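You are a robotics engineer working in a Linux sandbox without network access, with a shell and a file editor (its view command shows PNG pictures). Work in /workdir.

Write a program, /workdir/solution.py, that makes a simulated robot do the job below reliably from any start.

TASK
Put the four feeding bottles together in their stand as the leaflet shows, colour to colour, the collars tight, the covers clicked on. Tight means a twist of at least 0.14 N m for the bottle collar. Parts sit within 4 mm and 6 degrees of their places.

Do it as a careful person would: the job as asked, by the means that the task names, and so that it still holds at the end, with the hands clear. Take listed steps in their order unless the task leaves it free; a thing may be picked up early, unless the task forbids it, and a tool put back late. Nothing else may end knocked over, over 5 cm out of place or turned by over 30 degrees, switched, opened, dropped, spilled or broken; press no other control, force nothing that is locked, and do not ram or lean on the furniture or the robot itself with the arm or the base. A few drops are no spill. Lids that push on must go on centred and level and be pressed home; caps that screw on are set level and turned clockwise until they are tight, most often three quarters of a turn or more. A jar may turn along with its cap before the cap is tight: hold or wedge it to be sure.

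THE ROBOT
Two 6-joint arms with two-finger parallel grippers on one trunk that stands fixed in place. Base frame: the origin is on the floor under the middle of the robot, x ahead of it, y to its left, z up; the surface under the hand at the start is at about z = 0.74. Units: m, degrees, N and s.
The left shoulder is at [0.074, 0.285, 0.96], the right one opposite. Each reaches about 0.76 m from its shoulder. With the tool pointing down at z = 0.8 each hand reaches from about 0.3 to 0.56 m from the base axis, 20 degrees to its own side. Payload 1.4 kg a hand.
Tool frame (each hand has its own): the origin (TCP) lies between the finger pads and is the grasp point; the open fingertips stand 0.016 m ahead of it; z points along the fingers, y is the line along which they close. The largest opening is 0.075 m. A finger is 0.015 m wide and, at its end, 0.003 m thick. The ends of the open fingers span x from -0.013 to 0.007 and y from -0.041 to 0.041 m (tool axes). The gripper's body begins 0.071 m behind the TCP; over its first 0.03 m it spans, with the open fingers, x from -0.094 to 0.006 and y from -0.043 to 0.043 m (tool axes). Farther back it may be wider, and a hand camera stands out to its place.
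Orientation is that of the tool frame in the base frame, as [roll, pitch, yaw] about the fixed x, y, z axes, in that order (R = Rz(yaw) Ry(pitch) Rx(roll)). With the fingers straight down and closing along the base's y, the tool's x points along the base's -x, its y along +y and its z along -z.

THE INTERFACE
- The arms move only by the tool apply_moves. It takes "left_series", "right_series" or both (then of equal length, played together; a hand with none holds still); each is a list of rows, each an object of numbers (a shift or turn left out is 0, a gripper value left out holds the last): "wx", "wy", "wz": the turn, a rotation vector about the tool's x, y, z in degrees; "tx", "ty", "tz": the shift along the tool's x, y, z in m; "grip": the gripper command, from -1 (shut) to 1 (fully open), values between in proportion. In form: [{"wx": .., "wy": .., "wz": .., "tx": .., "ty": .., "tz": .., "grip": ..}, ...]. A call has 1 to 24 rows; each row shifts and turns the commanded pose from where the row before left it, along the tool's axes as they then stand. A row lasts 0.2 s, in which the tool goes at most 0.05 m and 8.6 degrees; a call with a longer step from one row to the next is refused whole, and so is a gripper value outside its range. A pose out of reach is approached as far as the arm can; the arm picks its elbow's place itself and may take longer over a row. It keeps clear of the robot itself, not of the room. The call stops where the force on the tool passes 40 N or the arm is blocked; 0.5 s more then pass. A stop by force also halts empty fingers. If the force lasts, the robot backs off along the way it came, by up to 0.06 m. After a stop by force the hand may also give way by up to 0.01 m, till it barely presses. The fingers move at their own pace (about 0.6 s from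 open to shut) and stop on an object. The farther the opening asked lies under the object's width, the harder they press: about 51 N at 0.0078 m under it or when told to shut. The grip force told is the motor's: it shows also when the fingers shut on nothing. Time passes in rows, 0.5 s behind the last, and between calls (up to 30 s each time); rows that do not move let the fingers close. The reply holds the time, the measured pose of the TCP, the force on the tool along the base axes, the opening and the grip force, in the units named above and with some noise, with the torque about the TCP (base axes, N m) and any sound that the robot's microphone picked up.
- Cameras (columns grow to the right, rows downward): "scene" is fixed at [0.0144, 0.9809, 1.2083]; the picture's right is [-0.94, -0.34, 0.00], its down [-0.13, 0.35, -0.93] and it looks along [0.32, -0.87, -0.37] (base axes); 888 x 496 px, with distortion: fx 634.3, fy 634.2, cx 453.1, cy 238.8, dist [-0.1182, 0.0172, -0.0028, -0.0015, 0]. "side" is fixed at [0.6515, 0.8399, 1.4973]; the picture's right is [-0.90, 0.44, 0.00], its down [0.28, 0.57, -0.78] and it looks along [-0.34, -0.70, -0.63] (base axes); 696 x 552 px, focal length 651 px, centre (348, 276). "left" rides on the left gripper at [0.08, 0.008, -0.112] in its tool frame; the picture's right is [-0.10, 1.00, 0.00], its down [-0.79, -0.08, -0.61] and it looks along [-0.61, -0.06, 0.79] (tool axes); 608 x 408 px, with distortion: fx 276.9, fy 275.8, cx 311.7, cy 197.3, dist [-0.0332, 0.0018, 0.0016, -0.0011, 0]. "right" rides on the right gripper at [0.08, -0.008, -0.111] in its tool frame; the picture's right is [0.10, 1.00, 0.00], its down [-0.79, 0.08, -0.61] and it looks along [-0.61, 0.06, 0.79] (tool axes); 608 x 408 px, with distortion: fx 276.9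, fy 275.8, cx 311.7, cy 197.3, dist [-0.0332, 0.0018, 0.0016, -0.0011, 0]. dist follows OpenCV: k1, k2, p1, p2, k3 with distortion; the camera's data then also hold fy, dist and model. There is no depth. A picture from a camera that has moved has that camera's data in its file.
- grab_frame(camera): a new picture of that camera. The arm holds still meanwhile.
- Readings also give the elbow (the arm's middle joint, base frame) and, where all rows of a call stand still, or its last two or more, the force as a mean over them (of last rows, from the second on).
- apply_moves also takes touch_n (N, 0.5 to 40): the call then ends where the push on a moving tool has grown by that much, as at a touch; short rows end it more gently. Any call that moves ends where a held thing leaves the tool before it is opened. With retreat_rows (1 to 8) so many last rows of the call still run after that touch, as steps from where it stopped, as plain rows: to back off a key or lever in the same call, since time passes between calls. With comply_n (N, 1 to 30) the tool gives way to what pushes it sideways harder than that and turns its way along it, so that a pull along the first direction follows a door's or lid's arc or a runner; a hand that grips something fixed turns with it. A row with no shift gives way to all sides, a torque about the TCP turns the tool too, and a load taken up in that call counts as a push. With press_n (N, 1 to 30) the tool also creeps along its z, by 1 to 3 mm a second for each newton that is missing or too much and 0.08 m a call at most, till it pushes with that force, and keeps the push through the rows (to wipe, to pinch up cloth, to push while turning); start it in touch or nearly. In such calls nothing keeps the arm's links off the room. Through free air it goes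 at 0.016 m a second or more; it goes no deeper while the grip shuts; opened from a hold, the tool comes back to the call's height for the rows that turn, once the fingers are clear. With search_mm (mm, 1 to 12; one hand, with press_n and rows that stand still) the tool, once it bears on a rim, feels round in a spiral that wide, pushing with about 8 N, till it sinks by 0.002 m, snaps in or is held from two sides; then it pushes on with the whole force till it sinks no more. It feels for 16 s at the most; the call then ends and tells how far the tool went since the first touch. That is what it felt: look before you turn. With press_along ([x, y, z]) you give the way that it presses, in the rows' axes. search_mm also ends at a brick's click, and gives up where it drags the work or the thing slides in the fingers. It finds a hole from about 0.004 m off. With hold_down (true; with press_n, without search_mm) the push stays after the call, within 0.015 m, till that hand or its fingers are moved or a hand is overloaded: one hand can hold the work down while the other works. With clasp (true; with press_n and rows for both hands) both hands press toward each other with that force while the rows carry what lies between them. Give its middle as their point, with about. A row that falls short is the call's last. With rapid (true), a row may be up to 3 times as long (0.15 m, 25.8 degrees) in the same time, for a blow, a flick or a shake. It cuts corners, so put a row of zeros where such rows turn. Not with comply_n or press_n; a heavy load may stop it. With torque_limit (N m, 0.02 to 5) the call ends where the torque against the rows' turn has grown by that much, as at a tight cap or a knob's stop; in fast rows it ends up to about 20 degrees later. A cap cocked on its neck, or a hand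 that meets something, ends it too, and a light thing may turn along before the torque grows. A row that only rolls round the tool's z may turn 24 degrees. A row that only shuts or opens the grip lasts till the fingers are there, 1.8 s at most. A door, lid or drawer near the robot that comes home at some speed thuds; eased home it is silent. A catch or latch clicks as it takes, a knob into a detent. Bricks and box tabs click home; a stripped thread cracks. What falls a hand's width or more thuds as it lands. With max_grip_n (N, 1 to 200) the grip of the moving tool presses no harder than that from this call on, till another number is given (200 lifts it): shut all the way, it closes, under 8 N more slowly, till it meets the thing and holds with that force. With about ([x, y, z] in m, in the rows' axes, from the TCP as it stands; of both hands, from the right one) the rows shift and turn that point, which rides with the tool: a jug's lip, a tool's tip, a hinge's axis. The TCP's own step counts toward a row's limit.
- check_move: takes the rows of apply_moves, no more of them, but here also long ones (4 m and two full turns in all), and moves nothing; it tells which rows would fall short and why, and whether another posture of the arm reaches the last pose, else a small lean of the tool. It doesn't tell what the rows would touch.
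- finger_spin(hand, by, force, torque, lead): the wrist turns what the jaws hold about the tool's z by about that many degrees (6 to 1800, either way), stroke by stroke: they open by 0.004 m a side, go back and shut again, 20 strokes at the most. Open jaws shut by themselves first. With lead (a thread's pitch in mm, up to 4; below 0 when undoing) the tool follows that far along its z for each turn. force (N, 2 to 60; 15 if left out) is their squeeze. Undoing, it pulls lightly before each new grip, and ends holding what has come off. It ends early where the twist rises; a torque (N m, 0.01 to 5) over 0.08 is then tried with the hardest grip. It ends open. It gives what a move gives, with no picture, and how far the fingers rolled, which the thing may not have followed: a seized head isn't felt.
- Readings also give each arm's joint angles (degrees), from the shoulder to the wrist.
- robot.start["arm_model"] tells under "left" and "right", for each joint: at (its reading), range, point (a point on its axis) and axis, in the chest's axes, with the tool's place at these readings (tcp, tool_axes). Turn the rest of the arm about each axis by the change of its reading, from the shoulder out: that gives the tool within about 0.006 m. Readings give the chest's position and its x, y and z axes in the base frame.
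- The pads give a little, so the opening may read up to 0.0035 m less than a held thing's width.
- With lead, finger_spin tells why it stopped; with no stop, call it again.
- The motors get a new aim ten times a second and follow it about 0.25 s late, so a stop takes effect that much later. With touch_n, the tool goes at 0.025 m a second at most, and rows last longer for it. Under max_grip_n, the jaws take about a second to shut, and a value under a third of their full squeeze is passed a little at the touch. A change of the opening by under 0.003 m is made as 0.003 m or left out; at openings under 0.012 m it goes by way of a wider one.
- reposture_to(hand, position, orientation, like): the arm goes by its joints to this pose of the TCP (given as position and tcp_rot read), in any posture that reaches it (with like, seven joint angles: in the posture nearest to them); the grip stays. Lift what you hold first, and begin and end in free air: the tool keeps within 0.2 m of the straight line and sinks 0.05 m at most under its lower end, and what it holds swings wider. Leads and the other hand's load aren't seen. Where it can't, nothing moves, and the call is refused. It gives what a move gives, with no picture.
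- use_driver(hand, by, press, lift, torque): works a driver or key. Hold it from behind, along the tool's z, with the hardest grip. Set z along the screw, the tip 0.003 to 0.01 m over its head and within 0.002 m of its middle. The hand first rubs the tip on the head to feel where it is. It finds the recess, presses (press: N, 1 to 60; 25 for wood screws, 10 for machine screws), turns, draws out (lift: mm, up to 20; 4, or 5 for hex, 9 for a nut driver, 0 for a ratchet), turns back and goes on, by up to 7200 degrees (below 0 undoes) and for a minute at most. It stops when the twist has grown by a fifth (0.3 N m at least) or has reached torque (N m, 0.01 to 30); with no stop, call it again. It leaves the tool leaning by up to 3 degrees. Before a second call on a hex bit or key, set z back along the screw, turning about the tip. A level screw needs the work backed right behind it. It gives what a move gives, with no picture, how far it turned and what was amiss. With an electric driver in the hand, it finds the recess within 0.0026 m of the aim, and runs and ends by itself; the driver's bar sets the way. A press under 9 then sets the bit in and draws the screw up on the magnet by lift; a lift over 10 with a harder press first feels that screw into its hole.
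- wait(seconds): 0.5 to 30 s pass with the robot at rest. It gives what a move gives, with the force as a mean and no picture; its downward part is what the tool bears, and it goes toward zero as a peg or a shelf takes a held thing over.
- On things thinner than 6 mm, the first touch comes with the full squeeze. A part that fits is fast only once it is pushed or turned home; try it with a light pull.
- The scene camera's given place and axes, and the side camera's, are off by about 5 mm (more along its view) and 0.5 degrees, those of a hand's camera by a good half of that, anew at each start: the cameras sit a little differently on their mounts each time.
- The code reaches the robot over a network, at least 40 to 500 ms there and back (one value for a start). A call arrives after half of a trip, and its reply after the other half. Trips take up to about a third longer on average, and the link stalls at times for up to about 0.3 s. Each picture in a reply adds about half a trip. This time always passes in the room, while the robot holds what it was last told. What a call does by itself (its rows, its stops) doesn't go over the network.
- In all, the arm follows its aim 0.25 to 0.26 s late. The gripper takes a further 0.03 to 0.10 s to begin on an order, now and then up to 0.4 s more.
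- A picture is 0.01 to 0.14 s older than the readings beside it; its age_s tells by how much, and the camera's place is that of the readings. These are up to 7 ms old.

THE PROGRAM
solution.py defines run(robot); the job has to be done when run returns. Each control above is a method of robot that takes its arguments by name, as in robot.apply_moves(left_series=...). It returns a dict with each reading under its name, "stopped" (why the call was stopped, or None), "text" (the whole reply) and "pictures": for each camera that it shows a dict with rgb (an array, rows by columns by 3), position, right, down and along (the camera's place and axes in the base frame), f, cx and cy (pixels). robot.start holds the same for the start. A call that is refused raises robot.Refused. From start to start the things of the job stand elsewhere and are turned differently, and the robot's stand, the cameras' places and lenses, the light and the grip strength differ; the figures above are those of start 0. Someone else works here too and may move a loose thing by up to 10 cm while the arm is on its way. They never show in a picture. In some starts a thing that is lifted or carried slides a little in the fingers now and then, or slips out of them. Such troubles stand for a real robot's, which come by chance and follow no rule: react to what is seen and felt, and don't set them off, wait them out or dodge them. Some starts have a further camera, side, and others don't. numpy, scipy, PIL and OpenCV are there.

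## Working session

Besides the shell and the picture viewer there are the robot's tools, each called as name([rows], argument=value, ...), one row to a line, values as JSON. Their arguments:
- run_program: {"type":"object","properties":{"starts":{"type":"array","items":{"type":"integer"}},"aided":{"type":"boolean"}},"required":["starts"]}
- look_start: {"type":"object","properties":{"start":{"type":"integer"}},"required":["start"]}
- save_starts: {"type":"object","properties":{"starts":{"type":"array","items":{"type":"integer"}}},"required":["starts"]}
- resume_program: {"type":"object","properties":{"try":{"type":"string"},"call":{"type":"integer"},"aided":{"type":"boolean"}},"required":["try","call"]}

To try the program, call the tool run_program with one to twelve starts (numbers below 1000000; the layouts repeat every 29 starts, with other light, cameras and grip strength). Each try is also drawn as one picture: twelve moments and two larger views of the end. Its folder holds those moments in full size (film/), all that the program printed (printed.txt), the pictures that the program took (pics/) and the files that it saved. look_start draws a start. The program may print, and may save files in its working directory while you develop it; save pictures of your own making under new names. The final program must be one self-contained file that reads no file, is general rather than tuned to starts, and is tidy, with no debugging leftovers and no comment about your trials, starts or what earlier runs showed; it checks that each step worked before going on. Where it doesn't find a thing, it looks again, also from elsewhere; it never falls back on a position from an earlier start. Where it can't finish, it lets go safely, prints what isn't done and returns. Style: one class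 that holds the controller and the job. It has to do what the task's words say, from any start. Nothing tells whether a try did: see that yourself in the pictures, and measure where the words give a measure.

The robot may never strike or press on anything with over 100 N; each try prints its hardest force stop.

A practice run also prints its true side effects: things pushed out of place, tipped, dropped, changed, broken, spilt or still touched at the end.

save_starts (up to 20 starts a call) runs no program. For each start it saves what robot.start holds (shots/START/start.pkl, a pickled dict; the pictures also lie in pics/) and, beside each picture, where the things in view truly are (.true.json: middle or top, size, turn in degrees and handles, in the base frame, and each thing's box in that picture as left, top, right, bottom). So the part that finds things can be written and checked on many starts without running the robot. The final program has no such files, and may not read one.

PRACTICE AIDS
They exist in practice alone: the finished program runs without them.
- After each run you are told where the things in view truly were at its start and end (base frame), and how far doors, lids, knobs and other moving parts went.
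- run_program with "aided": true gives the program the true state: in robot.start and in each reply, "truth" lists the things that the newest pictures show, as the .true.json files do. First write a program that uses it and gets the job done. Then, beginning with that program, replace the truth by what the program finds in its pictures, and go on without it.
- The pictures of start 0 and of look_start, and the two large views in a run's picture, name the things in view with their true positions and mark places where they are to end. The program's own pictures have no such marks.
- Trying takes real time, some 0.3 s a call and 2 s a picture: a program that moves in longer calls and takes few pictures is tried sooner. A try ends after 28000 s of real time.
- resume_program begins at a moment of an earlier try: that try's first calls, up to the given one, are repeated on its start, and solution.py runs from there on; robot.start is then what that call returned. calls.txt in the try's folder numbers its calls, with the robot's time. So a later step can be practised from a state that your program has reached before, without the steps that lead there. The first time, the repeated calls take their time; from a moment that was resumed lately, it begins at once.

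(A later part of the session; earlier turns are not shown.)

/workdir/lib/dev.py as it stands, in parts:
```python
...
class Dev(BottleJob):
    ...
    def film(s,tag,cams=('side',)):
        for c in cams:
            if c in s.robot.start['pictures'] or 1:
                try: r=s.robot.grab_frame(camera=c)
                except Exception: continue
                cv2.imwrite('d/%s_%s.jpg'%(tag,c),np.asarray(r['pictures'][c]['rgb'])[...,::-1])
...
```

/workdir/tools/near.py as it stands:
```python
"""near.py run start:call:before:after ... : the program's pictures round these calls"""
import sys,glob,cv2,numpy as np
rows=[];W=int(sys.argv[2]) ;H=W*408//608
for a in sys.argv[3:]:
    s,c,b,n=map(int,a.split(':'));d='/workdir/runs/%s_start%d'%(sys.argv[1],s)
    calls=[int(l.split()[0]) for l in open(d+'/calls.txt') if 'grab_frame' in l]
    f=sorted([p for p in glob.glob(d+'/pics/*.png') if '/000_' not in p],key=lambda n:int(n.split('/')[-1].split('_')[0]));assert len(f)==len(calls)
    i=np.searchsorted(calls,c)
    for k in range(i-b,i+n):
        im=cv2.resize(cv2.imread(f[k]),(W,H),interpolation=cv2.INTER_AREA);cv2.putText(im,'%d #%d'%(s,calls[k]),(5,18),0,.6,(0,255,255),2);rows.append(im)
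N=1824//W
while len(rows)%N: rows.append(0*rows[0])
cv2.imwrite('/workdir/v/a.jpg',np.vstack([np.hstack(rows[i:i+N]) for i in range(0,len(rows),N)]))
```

run_program(starts=[114,115,116,117,118,119,120,121,122,123,125,126])

```text
start 114: the program ran to its end; ended at 2539 s after 1206 calls; force stops 0; side effects: none; picture: runs/042_start114/film.png
truly, at the start (base frame, m): bottle stand middle [0.429, 0.05, 0.758], turned -89.0 degrees; feeding bottle middle [0.592, 0.158, 0.802], turned -168.0 degrees; vent tube middle [0.265, 0.247, 0.755], turned 81.0 degrees; latex teat middle [0.338, 0.169, 0.76], turned -38.0 degrees; feeding bottle middle [0.574, 0.43, 0.802], turned 154.0 degrees; vent tube middle [0.34, 0.449, 0.751], turned 47.0 degrees; latex teat middle [0.231, -0.122, 0.76], turned 6.0 degrees; feeding bottle middle [0.438, 0.306, 0.802], turned -137.0 degrees; vent tube middle [0.331, -0.039, 0.751], turned 18.0 degrees; latex teat middle [0.552, -0.047, 0.76], turned -71.0 degrees; feeding bottle middle [0.256, 0.44, 0.802], turned 30.0 degrees; vent tube middle [0.541, 0.072, 0.751], turned -26.0 degrees; latex teat middle [0.285, 0.024, 0.76], turned 133.0 degrees; bottle collar middle [0.398, -0.335, 0.75], turned -120.0 degrees; teat cover middle [0.502, -0.458, 0.765], turned -172.0 degrees; bottle collar middle [0.29, -0.214, 0.75], turned -22.0 degrees
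truly, at the end (base frame, m): bottle stand middle [0.429, 0.05, 0.758], turned -89.0 degrees; feeding bottle middle [0.432, 0.185, 0.81], turned 74.0 degrees; vent tube middle [0.434, 0.095, 0.831], turned -42.0 degrees; latex teat middle [0.432, 0.186, 0.894], turned -74.0 degrees; feeding bottle middle [0.433, 0.094, 0.81], turned -71.0 degrees; vent tube middle [0.432, 0.186, 0.831], turned -9.0 degrees; latex teat middle [0.435, -0.087, 0.894], turned 131.0 degrees; feeding bottle middle [0.435, 0.006, 0.81], turned 21.0 degrees; vent tube middle [0.435, -0.087, 0.831], turned -34.0 degrees; latex teat middle [0.434, 0.007, 0.894], turned 151.0 degrees; feeding bottle middle [0.436, -0.086, 0.81], turned -135.0 degrees; vent tube middle [0.434, 0.007, 0.831], turned -24.0 degrees; latex teat middle [0.434, 0.095, 0.894], turned 9.0 degrees; bottle collar middle [0.432, 0.185, 0.87], turned 62.0 degrees; teat cover middle [0.432, 0.185, 0.896], turned -121.0 degrees; bottle collar middle [0.433, 0.094, 0.87], turned 64.0 degrees
The teat for the green ring: it is not where it was.
The teat for the green ring: it is not where it was.
The cover for the yellow ring: it is not where it was.
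The cover for the yellow ring: it is not where it was.
The cover for the yellow ring: it is not where it was.
All four bottles are put together.

start 115: the program ran to its end; ended at 1369 s after 945 calls; force stops 0; side effects: none; picture: runs/042_start115/film.png
truly, at the start (base frame, m): bottle stand middle [0.426, 0.15, 0.758], turned -90.0 degrees; feeding bottle middle [0.554, 0.29, 0.802], turned 84.0 degrees; vent tube middle [0.363, 0.415, 0.751], turned 161.0 degrees; latex teat middle [0.338, -0.018, 0.76], turned -172.0 degrees; feeding bottle middle [0.585, 0.572, 0.802], turned 159.0 degrees; vent tube middle [0.491, 0.398, 0.751], turned 40.0 degrees; latex teat middle [0.325, -0.216, 0.76], turned 89.0 degrees; feeding bottle middle [0.533, 0.073, 0.802], turned -9.0 degrees; vent tube middle [0.22, 0.22, 0.755], turned -19.0 degrees; latex teat middle [0.328, 0.06, 0.76], turned 4.0 degrees; feeding bottle middle [0.459, 0.553, 0.802], turned 172.0 degrees; vent tube middle [0.322, 0.142, 0.751], turned -139.0 degrees; latex teat middle [0.639, -0.12, 0.76], turned 59.0 degrees; bottle collar middle [0.237, -0.156, 0.75], turned -117.0 degrees; teat cover middle [0.539, -0.069, 0.765], turned 44.0 degrees; bottle collar middle [0.267, -0.045, 0.75], turned -63.0 degrees
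truly, at the end (base frame, m): bottle stand middle [0.426, 0.15, 0.758], turned -90.0 degrees; feeding bottle middle [0.431, 0.285, 0.81], turned -33.0 degrees; vent tube middle [0.43, 0.197, 0.831], turned 51.0 degrees; latex teat middle [0.429, 0.196, 0.894], turned 138.0 degrees; feeding bottle middle [0.429, 0.196, 0.81], turned 51.0 degrees; vent tube middle [0.431, 0.286, 0.831], turned 15.0 degrees; latex teat middle [0.43, 0.014, 0.894], turned 49.0 degrees; feeding bottle middle [0.429, 0.106, 0.81], turned -92.0 degrees; vent tube middle [0.429, 0.107, 0.831], turned 12.0 degrees; latex teat middle [0.431, 0.286, 0.894], turned -83.0 degrees; feeding bottle middle [0.43, 0.014, 0.81], turned 14.0 degrees; vent tube middle [0.43, 0.014, 0.831], turned 167.0 degrees; latex teat middle [0.429, 0.107, 0.894], turned 26.0 degrees; bottle collar middle [0.431, 0.285, 0.87], turned 37.0 degrees; teat cover middle [0.431, 0.285, 0.896], turned 53.0 degrees; bottle collar middle [0.429, 0.196, 0.87], turned 85.0 degrees
All four bottles are put together.

start 116: the program ran to its end; ended at 2002 s after 1080 calls; force stops 0; side effects: none; picture: runs/042_start116/film.png
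truly, at the start (base frame, m): bottle stand middle [0.485, 0.007, 0.758], turned 92.0 degrees; feeding bottle middle [0.377, 0.393, 0.802], turned 113.0 degrees; vent tube middle [0.35, 0.144, 0.751], turned 105.0 degrees; latex teat middle [0.261, -0.043, 0.76], turned -26.0 degrees; feeding bottle middle [0.267, 0.358, 0.802], turned 8.0 degrees; vent tube middle [0.261, 0.285, 0.755], turned -76.0 degrees; latex teat middle [0.266, -0.214, 0.76], turned -95.0 degrees; feeding bottle middle [0.33, 0.531, 0.802], turned 142.0 degrees; vent tube middle [0.315, 0.022, 0.751], turned -99.0 degrees; latex teat middle [0.255, -0.343, 0.76], turned -34.0 degrees; feeding bottle middle [0.578, 0.316, 0.802], turned 16.0 degrees; vent tube middle [0.218, 0.085, 0.751], turned -172.0 degrees; latex teat middle [0.429, -0.444, 0.76], turned -121.0 degrees; bottle collar middle [0.461, -0.371, 0.75], turned 150.0 degrees; teat cover middle [0.522, -0.462, 0.765], turned -146.0 degrees; bottle collar middle [0.592, -0.362, 0.75], turned -1.0 degrees
truly, at the end (base frame, m): bottle stand middle [0.489, 0.007, 0.758], turned 93.0 degrees; feeding bottle middle [0.491, -0.129, 0.81], turned 172.0 degrees; vent tube middle [0.485, 0.052, 0.831], turned 86.0 degrees; latex teat middle [0.479, 0.142, 0.894], turned 178.0 degrees; feeding bottle middle [0.488, -0.037, 0.81], turned -84.0 degrees; vent tube middle [0.479, 0.143, 0.831], turned -93.0 degrees; latex teat middle [0.485, 0.052, 0.894], turned -95.0 degrees; feeding bottle middle [0.484, 0.051, 0.81], turned -7.0 degrees; vent tube middle [0.491, -0.128, 0.831], turned -17.0 degrees; latex teat middle [0.488, -0.038, 0.894], turned -122.0 degrees; feeding bottle middle [0.479, 0.142, 0.81], turned 149.0 degrees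; vent tube middle [0.488, -0.038, 0.831], turned -22.0 degrees; latex teat middle [0.491, -0.128, 0.894], turned 114.0 degrees; bottle collar middle [0.491, -0.129, 0.87], turned -155.0 degrees; teat cover middle [0.491, -0.129, 0.896], turned -106.0 degrees; bottle collar middle [0.488, -0.037, 0.87], turned 98.0 degrees
The vent for the blue ring: the right arm was stopped: it is out of reach.
The collar for the pink ring: it is not where it was.
All four bottles are put together.

start 117: the program ran to its end; ended at 1703 s after 1166 calls; force stops 0; side effects: none; picture: runs/042_start117/film.png
truly, at the start (base frame, m): bottle stand middle [0.426, -0.05, 0.758], turned -90.0 degrees; feeding bottle middle [0.639, 0.338, 0.802], turned -96.0 degrees; vent tube middle [0.211, 0.203, 0.75], turned 123.0 degrees; latex teat middle [0.279, -0.457, 0.76], turned 91.0 degrees; feeding bottle middle [0.609, 0.069, 0.802], turned 44.0 degrees; vent tube middle [0.556, -0.009, 0.751], turned 95.0 degrees; latex teat middle [0.315, -0.388, 0.76], turned -75.0 degrees; feeding bottle middle [0.46, 0.459, 0.802], turned 23.0 degrees; vent tube middle [0.551, 0.047, 0.751], turned -105.0 degrees; latex teat middle [0.277, -0.291, 0.76], turned 6.0 degrees; feeding bottle middle [0.48, 0.2, 0.802], turned 110.0 degrees; vent tube middle [0.195, -0.168, 0.751], turned 176.0 degrees; latex teat middle [0.406, -0.595, 0.76], turned -59.0 degrees; bottle collar middle [0.28, -0.205, 0.75], turned 126.0 degrees; teat cover middle [0.618, -0.181, 0.765], turned 101.0 degrees; bottle collar middle [0.464, -0.293, 0.75], turned 1.0 degrees
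truly, at the end (base frame, m): bottle stand middle [0.427, -0.051, 0.758], turned -90.0 degrees; feeding bottle middle [0.43, 0.084, 0.81], turned 18.0 degrees; vent tube middle [0.43, 0.085, 0.831], turned -177.0 degrees; latex teat middle [0.43, -0.097, 0.894], turned -46.0 degrees; feeding bottle middle [0.432, -0.007, 0.81], turned -63.0 degrees; vent tube middle [0.43, -0.096, 0.831], turned -167.0 degrees; latex teat middle [0.432, -0.007, 0.894], turned -153.0 degrees; feeding bottle middle [0.431, -0.096, 0.81], turned 142.0 degrees; vent tube middle [0.432, -0.007, 0.831], turned -101.0 degrees; latex teat middle [0.43, 0.085, 0.894], turned -162.0 degrees; feeding bottle middle [0.431, -0.185, 0.81], turned -70.0 degrees; vent tube middle [0.432, -0.185, 0.831], turned -92.0 degrees; latex teat middle [0.431, -0.185, 0.894], turned -141.0 degrees; bottle collar middle [0.43, 0.084, 0.87], turned 128.0 degrees; teat cover middle [0.43, 0.084, 0.896], turned 121.0 degrees; bottle collar middle [0.432, -0.007, 0.87], turned 135.0 degrees
The teat for the yellow ring: the teat does not sit in its place.
The teat for the blue ring: the teat does not sit in its place.
All four bottles are put together.

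start 118: the program ran to its end; ended at 1524 s after 1077 calls; force stops 0; side effects: none; picture: runs/042_start118/film.png
truly, at the start (base frame, m): bottle stand middle [0.488, 0.067, 0.758], turned -83.0 degrees; feeding bottle middle [0.497, 0.523, 0.802], turned 11.0 degrees; vent tube middle [0.357, 0.058, 0.751], turned 148.0 degrees; latex teat middle [0.385, 0.278, 0.76], turned -90.0 degrees; feeding bottle middle [0.432, 0.349, 0.802], turned 82.0 degrees; vent tube middle [0.357, 0.338, 0.751], turned -147.0 degrees; latex teat middle [0.562, -0.152, 0.76], turned 174.0 degrees; feeding bottle middle [0.61, 0.367, 0.802], turned -27.0 degrees; vent tube middle [0.658, 0.284, 0.751], turned -93.0 degrees; latex teat middle [0.303, -0.374, 0.76], turned -10.0 degrees; feeding bottle middle [0.374, 0.444, 0.802], turned -87.0 degrees; vent tube middle [0.613, 0.006, 0.751], turned 68.0 degrees; latex teat middle [0.742, -0.169, 0.76], turned -61.0 degrees; bottle collar middle [0.387, -0.265, 0.75], turned 88.0 degrees; teat cover middle [0.637, -0.125, 0.765], turned 1.0 degrees; bottle collar middle [0.281, -0.186, 0.75], turned 100.0 degrees
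truly, at the end (base frame, m): bottle stand middle [0.488, 0.067, 0.758], turned -83.0 degrees; feeding bottle middle [0.476, 0.203, 0.81], turned -146.0 degrees; vent tube middle [0.508, -0.067, 0.831], turned 20.0 degrees; latex teat middle [0.477, 0.203, 0.894], turned 59.0 degrees; feeding bottle middle [0.487, 0.113, 0.81], turned 180.0 degrees; vent tube middle [0.477, 0.203, 0.831], turned -52.0 degrees; latex teat middle [0.487, 0.114, 0.894], turned -2.0 degrees; feeding bottle middle [0.498, 0.023, 0.81], turned 116.0 degrees; vent tube middle [0.487, 0.114, 0.831], turned -22.0 degrees; latex teat middle [0.508, -0.067, 0.894], turned -85.0 degrees; feeding bottle middle [0.507, -0.067, 0.81], turned 148.0 degrees; vent tube middle [0.499, 0.023, 0.831], turned -63.0 degrees; latex teat middle [0.499, 0.023, 0.894], turned 152.0 degrees; bottle collar middle [0.476, 0.203, 0.87], turned -157.0 degrees; teat cover middle [0.476, 0.203, 0.896], turned 111.0 degrees; bottle collar middle [0.487, 0.113, 0.87], turned 157.0 degrees
The teat for the blue ring: the teat does not sit in its place.
The cover for the pink ring: the right hand does not get to its place.
All four bottles are put together.

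start 119: the program ran to its end; ended at 1657 s after 988 calls; force stops 0; side effects: none; picture: runs/042_start119/film.png
truly, at the start (base frame, m): bottle stand middle [0.44, 0.038, 0.758], turned -88.0 degrees; feeding bottle middle [0.325, 0.442, 0.802], turned 176.0 degrees; vent tube middle [0.421, 0.355, 0.751], turned -65.0 degrees; latex teat middle [0.543, 0.109, 0.76], turned 129.0 degrees; feeding bottle middle [0.479, 0.53, 0.802], turned -6.0 degrees; vent tube middle [0.326, 0.187, 0.755], turned -34.0 degrees; latex teat middle [0.555, -0.149, 0.76], turned 66.0 degrees; feeding bottle middle [0.568, 0.184, 0.802], turned 39.0 degrees; vent tube middle [0.267, 0.356, 0.751], turned -49.0 degrees; latex teat middle [0.337, 0.009, 0.76], turned 25.0 degrees; feeding bottle middle [0.566, 0.337, 0.802], turned 174.0 degrees; vent tube middle [0.244, 0.217, 0.755], turned -61.0 degrees; latex teat middle [0.663, -0.147, 0.76], turned 168.0 degrees; bottle collar middle [0.345, -0.258, 0.75], turned -89.0 degrees; teat cover middle [0.476, -0.214, 0.765], turned -95.0 degrees; bottle collar middle [0.346, -0.398, 0.75], turned -3.0 degrees
truly, at the end (base frame, m): bottle stand middle [0.442, 0.038, 0.758], turned -88.0 degrees; feeding bottle middle [0.44, 0.174, 0.81], turned -48.0 degrees; vent tube middle [0.443, 0.084, 0.831], turned 25.0 degrees; latex teat middle [0.44, 0.175, 0.894], turned 56.0 degrees; feeding bottle middle [0.444, 0.084, 0.81], turned 133.0 degrees; vent tube middle [0.451, -0.098, 0.831], turned 13.0 degrees; latex teat middle [0.451, -0.098, 0.894], turned -43.0 degrees; feeding bottle middle [0.449, -0.006, 0.81], turned -71.0 degrees; vent tube middle [0.44, 0.175, 0.831], turned 28.0 degrees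; latex teat middle [0.443, 0.084, 0.894], turned -80.0 degrees; feeding bottle middle [0.451, -0.098, 0.81], turned -6.0 degrees; vent tube middle [0.449, -0.005, 0.831], turned -52.0 degrees; latex teat middle [0.449, -0.005, 0.894], turned 98.0 degrees; bottle collar middle [0.44, 0.174, 0.87], turned 27.0 degrees; teat cover middle [0.44, 0.174, 0.896], turned -96.0 degrees; bottle collar middle [0.444, 0.084, 0.87], turned -156.0 degrees
All four bottles are put together.

start 120: the program ran to its end; ended at 1621 s after 1057 calls; force stops 0; side effects: none; picture: runs/042_start120/film.png
truly, at the start (base frame, m): bottle stand middle [0.475, 0.048, 0.758], turned 85.0 degrees; feeding bottle middle [0.422, 0.34, 0.802], turned 147.0 degrees; vent tube middle [0.314, 0.308, 0.755], turned -169.0 degrees; latex teat middle [0.298, -0.019, 0.76], turned 8.0 degrees; feeding bottle middle [0.638, 0.328, 0.802], turned 178.0 degrees; vent tube middle [0.584, 0.373, 0.751], turned 168.0 degrees; latex teat middle [0.356, -0.018, 0.76], turned 115.0 degrees; feeding bottle middle [0.592, 0.078, 0.802], turned -161.0 degrees; vent tube middle [0.342, 0.44, 0.751], turned 96.0 degrees; latex teat middle [0.634, -0.043, 0.76], turned 110.0 degrees; feeding bottle middle [0.471, 0.465, 0.802], turned 157.0 degrees; vent tube middle [0.602, 0.244, 0.751], turned -141.0 degrees; latex teat middle [0.272, -0.307, 0.76], turned -76.0 degrees; bottle collar middle [0.389, -0.295, 0.75], turned -82.0 degrees; teat cover middle [0.511, -0.197, 0.765], turned -14.0 degrees; bottle collar middle [0.323, -0.128, 0.75], turned 128.0 degrees
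truly, at the end (base frame, m): bottle stand middle [0.476, 0.048, 0.758], turned 85.0 degrees; feeding bottle middle [0.461, -0.085, 0.81], turned -36.0 degrees; vent tube middle [0.468, 0.003, 0.831], turned -57.0 degrees; latex teat middle [0.477, 0.094, 0.894], turned -3.0 degrees; feeding bottle middle [0.468, 0.003, 0.81], turned 23.0 degrees; vent tube middle [0.476, 0.095, 0.831], turned 4.0 degrees; latex teat middle [0.483, 0.184, 0.894], turned 39.0 degrees; feeding bottle middle [0.476, 0.094, 0.81], turned 146.0 degrees; vent tube middle [0.483, 0.184, 0.831], turned -76.0 degrees; latex teat middle [0.468, 0.003, 0.894], turned 16.0 degrees; feeding bottle middle [0.483, 0.183, 0.81], turned -51.0 degrees; vent tube middle [0.461, -0.086, 0.831], turned -54.0 degrees; latex teat middle [0.461, -0.086, 0.894], turned -163.0 degrees; bottle collar middle [0.461, -0.085, 0.87], turned 2.0 degrees; teat cover middle [0.461, -0.085, 0.896], turned 5.0 degrees; bottle collar middle [0.468, 0.003, 0.87], turned 166.0 degrees
The vent for the pink ring: the left arm has not arrived.
All four bottles are put together.

start 121: the program ran to its end; ended at 1677 s after 971 calls; force stops 0; side effects: none; picture: runs/042_start121/film.png
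truly, at the start (base frame, m): bottle stand middle [0.488, -0.082, 0.758], turned -89.0 degrees; feeding bottle middle [0.521, 0.233, 0.802], turned -94.0 degrees; vent tube middle [0.344, 0.439, 0.751], turned -16.0 degrees; latex teat middle [0.397, -0.048, 0.76], turned -60.0 degrees; feeding bottle middle [0.452, 0.322, 0.802], turned -93.0 degrees; vent tube middle [0.232, -0.004, 0.745], turned 94.0 degrees; latex teat middle [0.434, -0.312, 0.76], turned -32.0 degrees; feeding bottle middle [0.56, 0.446, 0.802], turned 127.0 degrees; vent tube middle [0.423, 0.228, 0.751], turned -145.0 degrees; latex teat middle [0.397, -0.174, 0.76], turned 9.0 degrees; feeding bottle middle [0.618, 0.358, 0.802], turned -30.0 degrees; vent tube middle [0.294, 0.041, 0.751], turned 85.0 degrees; latex teat middle [0.296, -0.071, 0.76], turned 5.0 degrees; bottle collar middle [0.513, -0.501, 0.75], turned 14.0 degrees; teat cover middle [0.612, 0.078, 0.765], turned -10.0 degrees; bottle collar middle [0.599, -0.037, 0.75], turned -84.0 degrees
truly, at the end (base frame, m): bottle stand middle [0.489, -0.082, 0.758], turned -89.0 degrees; feeding bottle middle [0.491, 0.054, 0.81], turned 175.0 degrees; vent tube middle [0.49, 0.054, 0.831], turned 5.0 degrees; latex teat middle [0.49, 0.055, 0.894], turned -113.0 degrees; feeding bottle middle [0.492, -0.037, 0.81], turned 79.0 degrees; vent tube middle [0.495, -0.217, 0.831], turned -56.0 degrees; latex teat middle [0.495, -0.217, 0.894], turned -154.0 degrees; feeding bottle middle [0.494, -0.127, 0.81], turned 32.0 degrees; vent tube middle [0.492, -0.037, 0.831], turned -23.0 degrees; latex teat middle [0.493, -0.127, 0.894], turned -21.0 degrees; feeding bottle middle [0.495, -0.217, 0.81], turned -150.0 degrees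; vent tube middle [0.493, -0.128, 0.831], turned -2.0 degrees; latex teat middle [0.492, -0.037, 0.894], turned -159.0 degrees; bottle collar middle [0.491, 0.054, 0.87], turned -177.0 degrees; teat cover middle [0.491, 0.054, 0.896], turned 9.0 degrees; bottle collar middle [0.492, -0.037, 0.87], turned -3.0 degrees
All four bottles are put together.

start 122: the program ran to its end; ended at 1859 s after 1255 calls; force stops 0; side effects: none; picture: runs/042_start122/film.png
truly, at the start (base frame, m): bottle stand middle [0.591, 0.083, 0.758], turned -91.0 degrees; feeding bottle middle [0.468, 0.106, 0.802], turned 31.0 degrees; vent tube middle [0.37, 0.208, 0.751], turned 135.0 degrees; latex teat middle [0.214, -0.132, 0.76], turned -142.0 degrees; feeding bottle middle [0.354, 0.04, 0.802], turned 73.0 degrees; vent tube middle [0.383, 0.136, 0.751], turned 96.0 degrees; latex teat middle [0.257, -0.392, 0.76], turned -165.0 degrees; feeding bottle middle [0.267, 0.305, 0.802], turned -73.0 degrees; vent tube middle [0.331, -0.142, 0.751], turned 63.0 degrees; latex teat middle [0.348, -0.075, 0.76], turned 74.0 degrees; feeding bottle middle [0.612, 0.369, 0.802], turned -163.0 degrees; vent tube middle [0.483, -0.014, 0.751], turned 2.0 degrees; latex teat middle [0.347, -0.323, 0.76], turned 7.0 degrees; bottle collar middle [0.508, -0.158, 0.75], turned 161.0 degrees; teat cover middle [0.591, -0.314, 0.765], turned -37.0 degrees; bottle collar middle [0.493, -0.552, 0.75], turned -140.0 degrees
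truly, at the end (base frame, m): bottle stand middle [0.6, 0.081, 0.758], turned -90.0 degrees; feeding bottle middle [0.605, 0.216, 0.81], turned -66.0 degrees; vent tube middle [0.604, 0.216, 0.831], turned -21.0 degrees; latex teat middle [0.604, 0.127, 0.894], turned 172.0 degrees; feeding bottle middle [0.605, 0.127, 0.81], turned -97.0 degrees; vent tube middle [0.604, 0.127, 0.831], turned -97.0 degrees; latex teat middle [0.604, -0.053, 0.894], turned -14.0 degrees; feeding bottle middle [0.604, 0.036, 0.81], turned -4.0 degrees; vent tube middle [0.604, -0.053, 0.831], turned 124.0 degrees; latex teat middle [0.604, 0.217, 0.894], turned 16.0 degrees; feeding bottle middle [0.603, -0.054, 0.81], turned 177.0 degrees; vent tube middle [0.604, 0.037, 0.831], turned -106.0 degrees; latex teat middle [0.604, 0.037, 0.894], turned -110.0 degrees; bottle collar middle [0.605, 0.216, 0.87], turned -102.0 degrees; teat cover middle [0.605, 0.216, 0.896], turned 33.0 degrees; bottle collar middle [0.605, 0.127, 0.87], turned 129.0 degrees
The collar for the yellow ring: it is not where it was.
All four bottles are put together.

start 123: the program ran to its end; ended at 1536 s after 1010 calls; force stops 0; side effects: none; picture: runs/042_start123/film.png
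truly, at the start (base frame, m): bottle stand middle [0.476, -0.05, 0.758], turned -90.0 degrees; feeding bottle middle [0.541, 0.265, 0.802], turned 23.0 degrees; vent tube middle [0.278, 0.157, 0.755], turned -125.0 degrees; latex teat middle [0.286, -0.142, 0.76], turned -88.0 degrees; feeding bottle middle [0.543, 0.399, 0.802], turned -97.0 degrees; vent tube middle [0.338, -0.024, 0.754], turned -37.0 degrees; latex teat middle [0.363, -0.435, 0.76], turned 45.0 degrees; feeding bottle middle [0.29, 0.24, 0.802], turned 97.0 degrees; vent tube middle [0.282, 0.302, 0.751], turned 90.0 degrees; latex teat middle [0.283, -0.238, 0.76], turned -115.0 degrees; feeding bottle middle [0.607, 0.066, 0.802], turned -10.0 degrees; vent tube middle [0.584, -0.167, 0.751], turned 134.0 degrees; latex teat middle [0.245, -0.015, 0.76], turned -22.0 degrees; bottle collar middle [0.394, -0.317, 0.75], turned 171.0 degrees; teat cover middle [0.39, -0.105, 0.765], turned 172.0 degrees; bottle collar middle [0.488, -0.604, 0.75], turned 79.0 degrees
truly, at the end (base frame, m): bottle stand middle [0.478, -0.051, 0.758], turned -90.0 degrees; feeding bottle middle [0.481, 0.084, 0.81], turned 113.0 degrees; vent tube middle [0.481, -0.006, 0.831], turned -58.0 degrees; latex teat middle [0.481, -0.006, 0.894], turned -179.0 degrees; feeding bottle middle [0.482, -0.006, 0.81], turned 62.0 degrees; vent tube middle [0.482, -0.098, 0.831], turned -4.0 degrees; latex teat middle [0.481, -0.187, 0.894], turned -40.0 degrees; feeding bottle middle [0.482, -0.097, 0.81], turned -72.0 degrees; vent tube middle [0.481, 0.084, 0.831], turned -136.0 degrees; latex teat middle [0.482, -0.098, 0.894], turned -132.0 degrees; feeding bottle middle [0.482, -0.187, 0.81], turned -151.0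 degrees; vent tube middle [0.482, -0.187, 0.831], turned -108.0 degrees; latex teat middle [0.48, 0.084, 0.894], turned -142.0 degrees; bottle collar middle [0.481, 0.084, 0.87], turned 120.0 degrees; teat cover middle [0.481, 0.084, 0.896], turned 152.0 degrees; bottle collar middle [0.482, -0.006, 0.87], turned -163.0 degrees
All four bottles are put together.

start 125: the program ran to its end; ended at 1374 s after 968 calls; force stops 0; side effects: none; picture: runs/042_start125/film.png
truly, at the start (base frame, m): bottle stand middle [0.426, 0.0, 0.758], turned -90.0 degrees; feeding bottle middle [0.607, 0.05, 0.802], turned -86.0 degrees; vent tube middle [0.449, 0.403, 0.751], turned 169.0 degrees; latex teat middle [0.252, -0.183, 0.76], turned 48.0 degrees; feeding bottle middle [0.348, 0.268, 0.802], turned -1.0 degrees; vent tube middle [0.206, 0.014, 0.751], turned 180.0 degrees; latex teat middle [0.233, -0.256, 0.76], turned -60.0 degrees; feeding bottle middle [0.62, 0.422, 0.802], turned -39.0 degrees; vent tube middle [0.548, 0.235, 0.751], turned -117.0 degrees; latex teat middle [0.466, -0.306, 0.76], turned -26.0 degrees; feeding bottle middle [0.253, 0.341, 0.802], turned -87.0 degrees; vent tube middle [0.325, -0.019, 0.751], turned -79.0 degrees; latex teat middle [0.565, -0.126, 0.76], turned -128.0 degrees; bottle collar middle [0.379, -0.273, 0.75], turned -6.0 degrees; teat cover middle [0.523, 0.05, 0.765], turned -45.0 degrees; bottle collar middle [0.635, -0.02, 0.75], turned 170.0 degrees
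truly, at the end (base frame, m): bottle stand middle [0.426, 0.0, 0.758], turned -90.0 degrees; feeding bottle middle [0.43, 0.136, 0.81], turned 54.0 degrees; vent tube middle [0.431, 0.137, 0.831], turned -99.0 degrees; feeding bottle middle [0.43, 0.045, 0.81], turned -128.0 degrees; vent tube middle [0.431, -0.134, 0.831], turned 15.0 degrees; feeding bottle middle [0.431, -0.046, 0.81], turned 151.0 degrees; vent tube middle [0.429, 0.045, 0.831], turned 76.0 degrees; latex teat middle [0.431, -0.134, 0.894], turned -120.0 degrees; feeding bottle middle [0.43, -0.134, 0.81], turned 148.0 degrees; vent tube middle [0.431, -0.047, 0.831], turned -56.0 degrees; latex teat middle [0.431, 0.137, 0.894], turned 11.0 degrees; bottle collar middle [0.43, 0.136, 0.87], turned 66.0 degrees; teat cover middle [0.43, 0.136, 0.896], turned 14.0 degrees; bottle collar middle [0.43, 0.045, 0.87], turned -76.0 degrees; teat cover middle [0.43, 0.045, 0.896], turned -91.0 degrees; bottle collar middle [0.431, -0.046, 0.87], turned 6.0 degrees
All four bottles are put together.

start 126: the program ran to its end; ended at 1559 s after 942 calls; force stops 0; side effects: none; picture: runs/042_start126/film.png
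truly, at the start (base frame, m): bottle stand middle [0.41, 0.166, 0.758], turned -88.0 degrees; feeding bottle middle [0.354, 0.567, 0.802], turned -111.0 degrees; vent tube middle [0.264, 0.24, 0.755], turned 31.0 degrees; latex teat middle [0.321, -0.302, 0.76], turned 159.0 degrees; feeding bottle middle [0.546, 0.342, 0.802], turned -67.0 degrees; vent tube middle [0.333, 0.11, 0.755], turned -88.0 degrees; latex teat middle [0.315, -0.095, 0.76], turned -25.0 degrees; feeding bottle middle [0.435, 0.423, 0.802], turned -52.0 degrees; vent tube middle [0.342, -0.015, 0.751], turned -103.0 degrees; latex teat middle [0.231, 0.142, 0.76], turned 78.0 degrees; feeding bottle middle [0.482, 0.542, 0.802], turned 66.0 degrees; vent tube middle [0.205, -0.069, 0.751], turned 18.0 degrees; latex teat middle [0.544, -0.306, 0.76], turned 147.0 degrees; bottle collar middle [0.265, -0.193, 0.75], turned 40.0 degrees; teat cover middle [0.567, -0.051, 0.765], turned 160.0 degrees; bottle collar middle [0.515, 0.096, 0.75], turned 90.0 degrees
truly, at the end (base frame, m): bottle stand middle [0.41, 0.166, 0.758], turned -88.0 degrees; feeding bottle middle [0.41, 0.301, 0.81], turned -152.0 degrees; vent tube middle [0.411, 0.3, 0.831], turned -70.0 degrees; latex teat middle [0.416, 0.122, 0.894], turned 98.0 degrees; feeding bottle middle [0.413, 0.212, 0.81], turned 153.0 degrees; vent tube middle [0.413, 0.213, 0.831], turned 24.0 degrees; latex teat middle [0.413, 0.213, 0.894], turned -102.0 degrees; feeding bottle middle [0.415, 0.122, 0.81], turned 112.0 degrees; vent tube middle [0.42, 0.033, 0.831], turned -4.0 degrees; latex teat middle [0.411, 0.3, 0.894], turned 158.0 degrees; feeding bottle middle [0.419, 0.032, 0.81], turned -119.0 degrees; vent tube middle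 [0.416, 0.122, 0.831], turned 37.0 degrees; latex teat middle [0.42, 0.032, 0.894], turned 72.0 degrees; bottle collar middle [0.41, 0.301, 0.87], turned -150.0 degrees; teat cover middle [0.41, 0.301, 0.896], turned 160.0 degrees; bottle collar middle [0.413, 0.212, 0.87], turned -157.0 degrees
All four bottles are put together.
```

```bash
cd /workdir; cat tools/ends.py; python3 tools/ends.py 042; ls runs/042_start114 runs/042_start114/film
```

```text
"""ends.py run : the last film frame of each try, cut round the stand"""
import sys,glob,cv2,numpy as np
ims=[]
for d in sorted(glob.glob('/workdir/runs/%s_start*'%sys.argv[1])):
    a=cv2.imread(sorted(glob.glob(d+'/film/*.png'))[-1]);h,w=a.shape[:2]
    hsv=cv2.cvtColor(a,cv2.COLOR_BGR2HSV);m=((hsv[...,0]>155)&(hsv[...,0]<174)&(hsv[...,1]>110)&(hsv[...,2]>70)).astype(np.uint8)
    n,_,st,c=cv2.connectedComponentsWithStats(cv2.morphologyEx(m,cv2.MORPH_CLOSE,np.ones((9,9))));x,y=c[1+st[1:,4].argmax()].astype(int)
    x=np.clip(x+25,110,w-110);y=np.clip(y-15,100,h-100)
    b=cv2.resize(a[y-100:y+100,x-110:x+110],(440,400),interpolation=cv2.INTER_CUBIC);cv2.putText(b,d.split('start')[1],(5,22),0,.8,(0,255,255),2);ims.append(b)
while len(ims)%4: ims.append(0*ims[0])
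cv2.imwrite('/workdir/v/a.jpg',np.vstack([np.hstack(ims[i:i+4]) for i in range(0,len(ims),4)]))
runs/042_start114:
calls.txt
film
film.png
pics
printed.txt
solution.py

runs/042_start114/film:
00_0s.png
01_54s.png
02_93s.png
03_201s.png
04_353s.png
05_585s.png
06_822s.png
07_1160s.png
08_1440s.png
09_1773s.png
10_2078s.png
11_2539s.png
```

View /workdir/v/a.jpg

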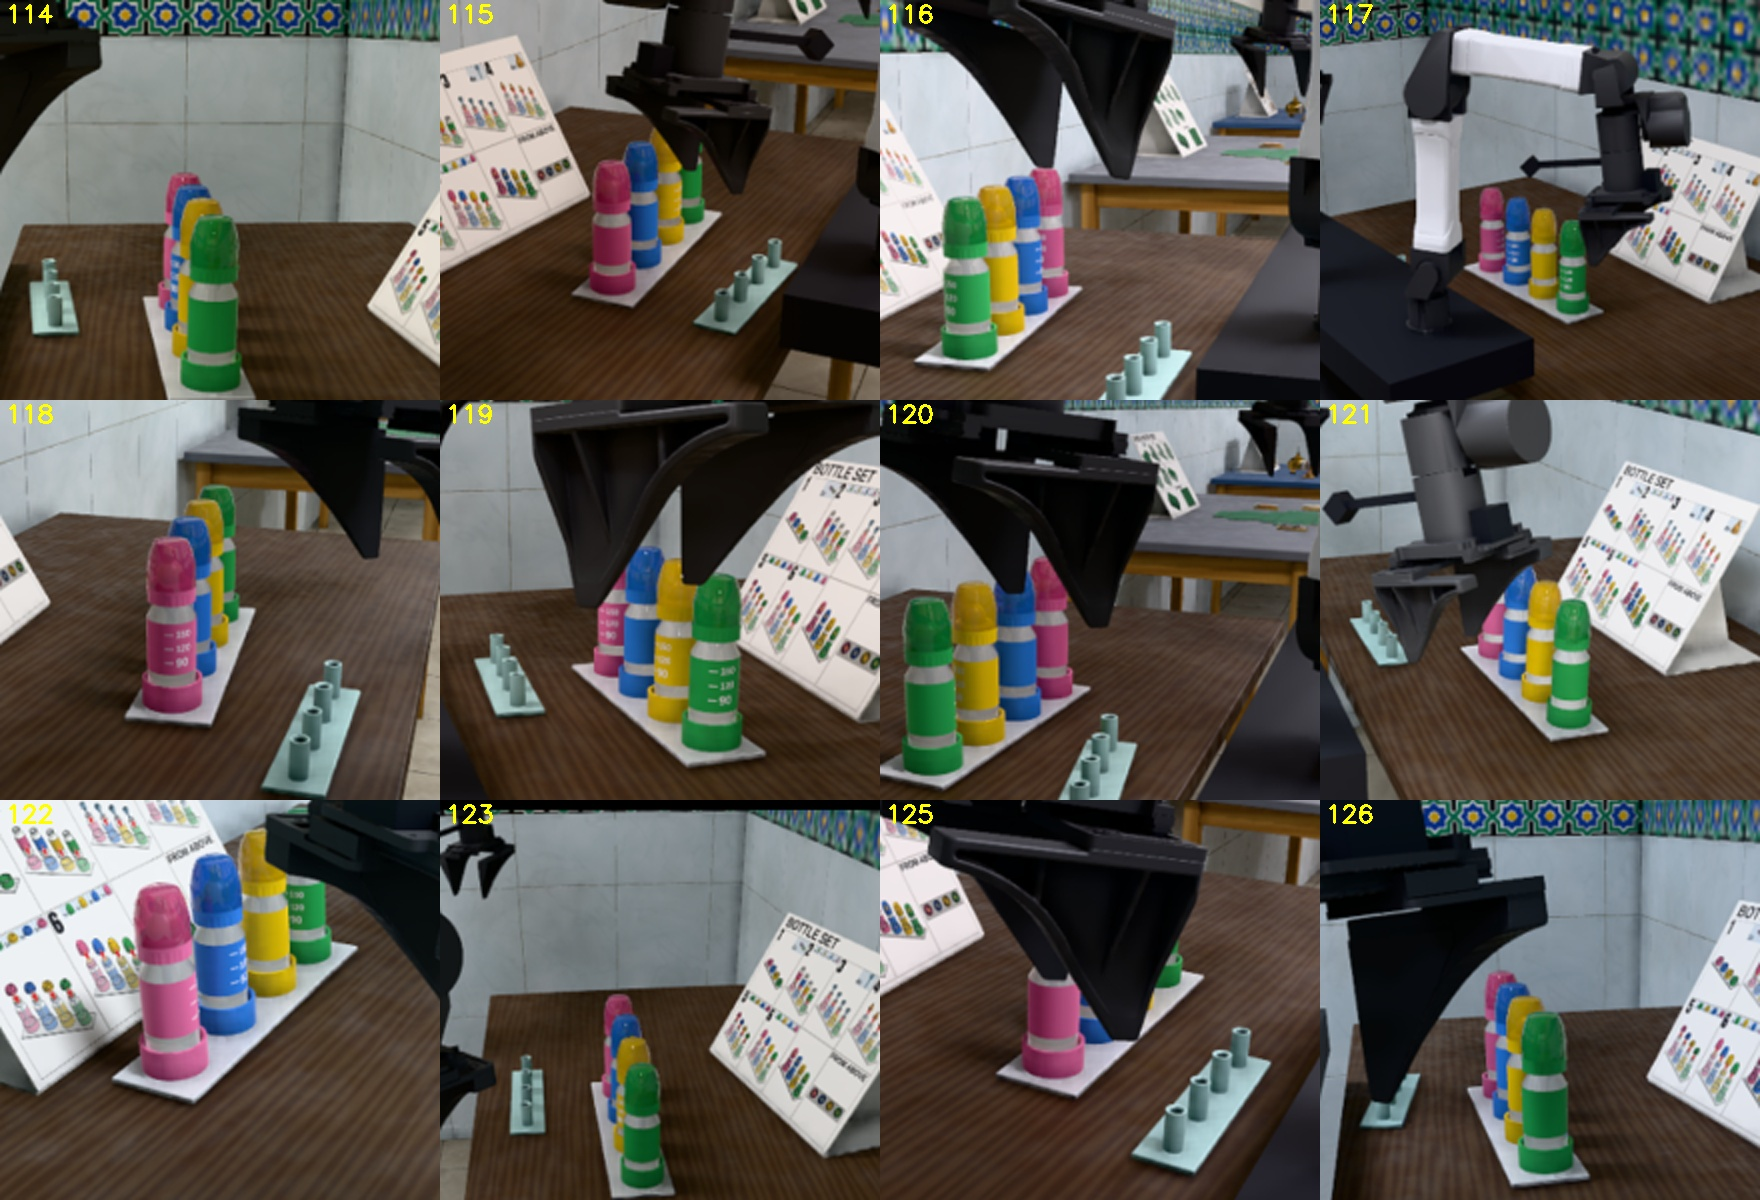

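```bash
cd /workdir; python3 - <<'E'
import cv2,glob,numpy as np
rows=[]
for s in (125,115,121,122):
    f=sorted([p for p in glob.glob(f'runs/042_start{s}/pics/*.png') if '/000_' not in p],key=lambda n:int(n.split('/')[-1].split('_')[0]))
    r=[]
    for p in (f[-9],f[-2],f[-1]):
        im=cv2.resize(cv2.imread(p),(547,367),interpolation=cv2.INTER_AREA);cv2.putText(im,str(s)+' '+p.split('/')[-1][:-4],(5,20),0,.6,(0,255,255),2);r.append(im)
    rows.append(np.hstack(r))
cv2.imwrite('v/a.jpg',np.vstack(rows))
print(cv2.imread('runs/042_start125/film.png').shape)
E
```

```text
(1000, 1280, 3)
```

View /workdir/v/a.jpg

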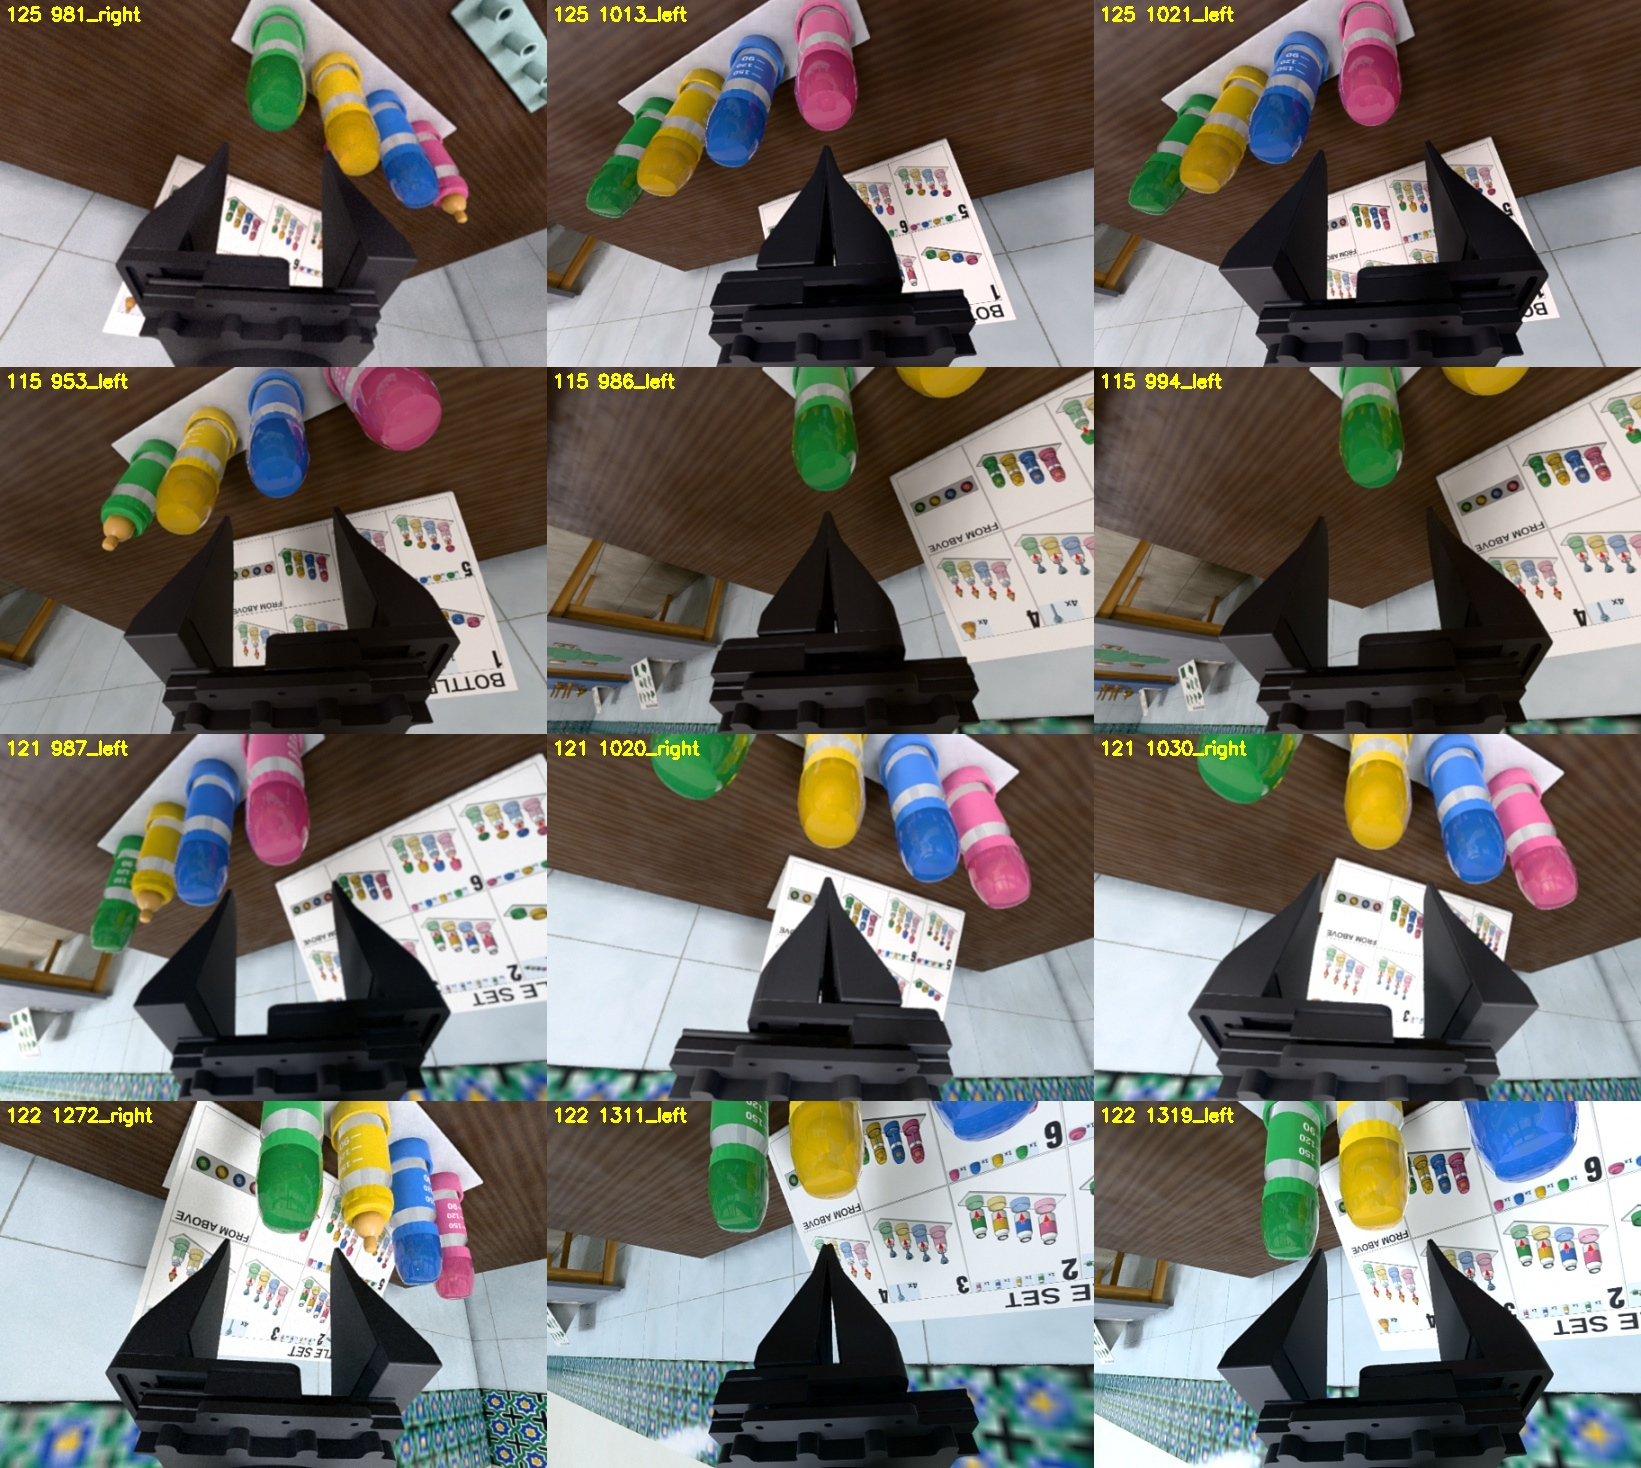

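View /workdir/runs/042_start125/film.png

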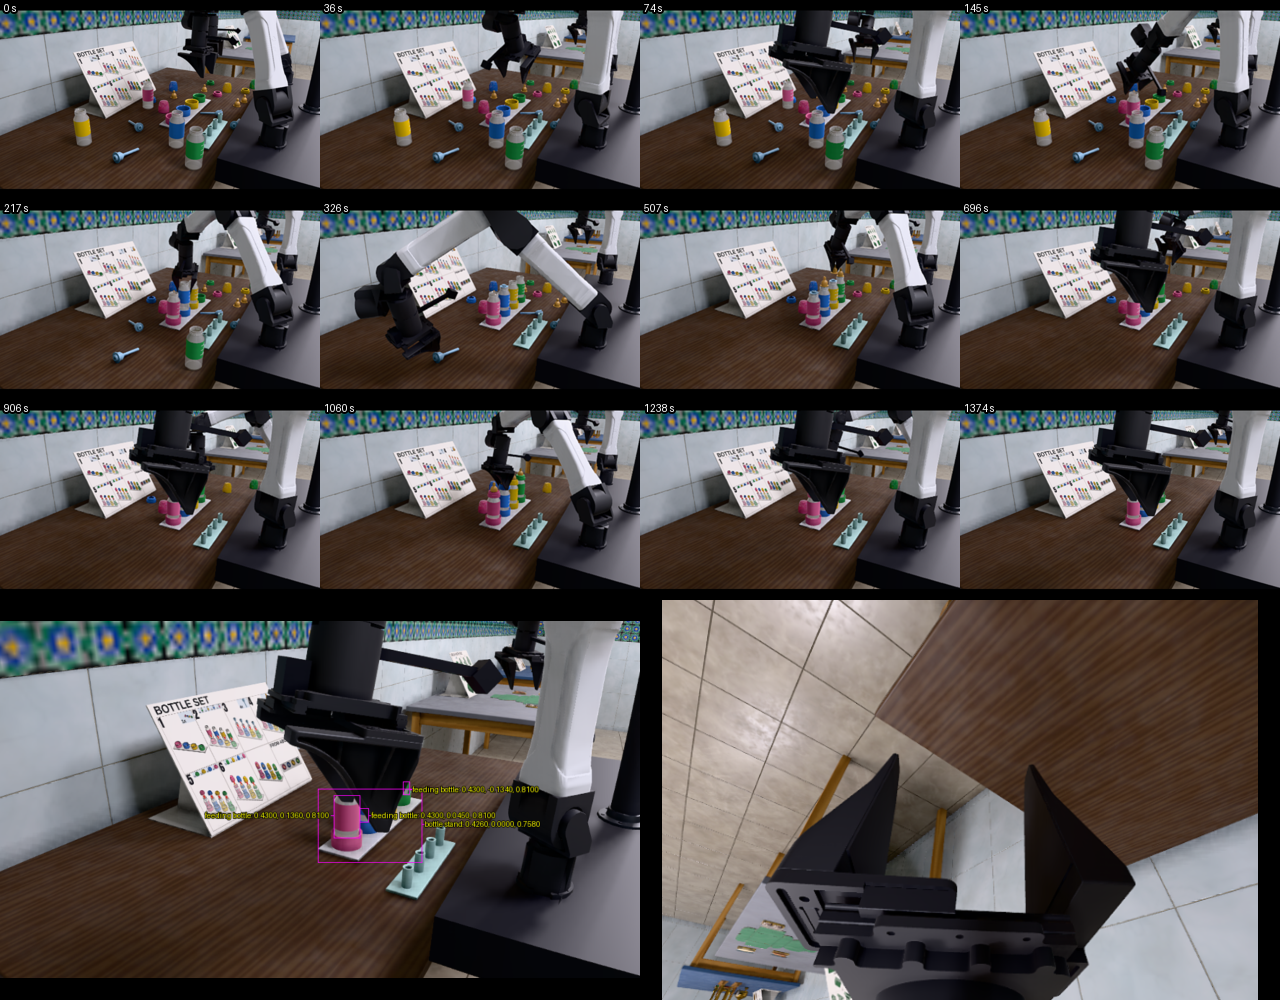

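```bash
cd /workdir; for s in 114 116 120 118 122; do echo "$s: $(grep -n wait runs/042_start$s/calls.txt | awk '{print $1,$2}' | sed 's/^[0-9]*://' | tr '\n' ';')"; done; awk '{d=$2-p; if(d>12) print $1,$2,d,$4; p=$2}' runs/042_start114/calls.txt | tr '\n' ';'
```

```text
114: 541 1369.2;542 1370.3;558 1425.4;559 1426.7;1002 2216.1;1003 2217.2;1010 2231.1;1011 2232.3;1023 2252.4;1024 2253.6;
116: 326 606.8;327 608.2;477 861.1;478 862.6;
120: 223 382.4;242 403.1;
118: 414 572.1;415 573.2;926 1330.3;927 1331.3;
122: 396 553.9;397 555.0;
55 118.8 15.1 apply_moves;59 145.2 15.4 apply_moves;68 186.7 12.1 apply_moves;90 259.7 12.5 apply_moves;93 284.7 22.8 apply_moves;95 298.9 14 apply_moves;101 332.2 14.5 apply_moves;117 393.4 17.2 apply_moves;147 489.1 18.4 apply_moves;156 530.5 14.8 apply_moves;167 580.2 12.1 apply_moves;176 623.1 12.6 apply_moves;206 739.1 16.3 apply_moves;241 821.9 17.5 apply_moves;263 898.3 13.6 apply_moves;266 920.3 17.4 apply_moves;281 969.7 20.2 apply_moves;310 1019.9 18.4 apply_moves;339 1098.2 21.5 apply_moves;546 1389.0 13.8 apply_moves;1147 2445.7 18.8 apply_moves;
```

```bash
cd /workdir; python3 tools/near.py 042 456 114:541:2:2 114:558:2:2 114:1002:3:1 114:1010:2:0 114:1023:2:0 114:1026:0:4 116:326:3:1 120:223:3:1
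```

```text
(no output)
```

View /workdir/v/a.jpg

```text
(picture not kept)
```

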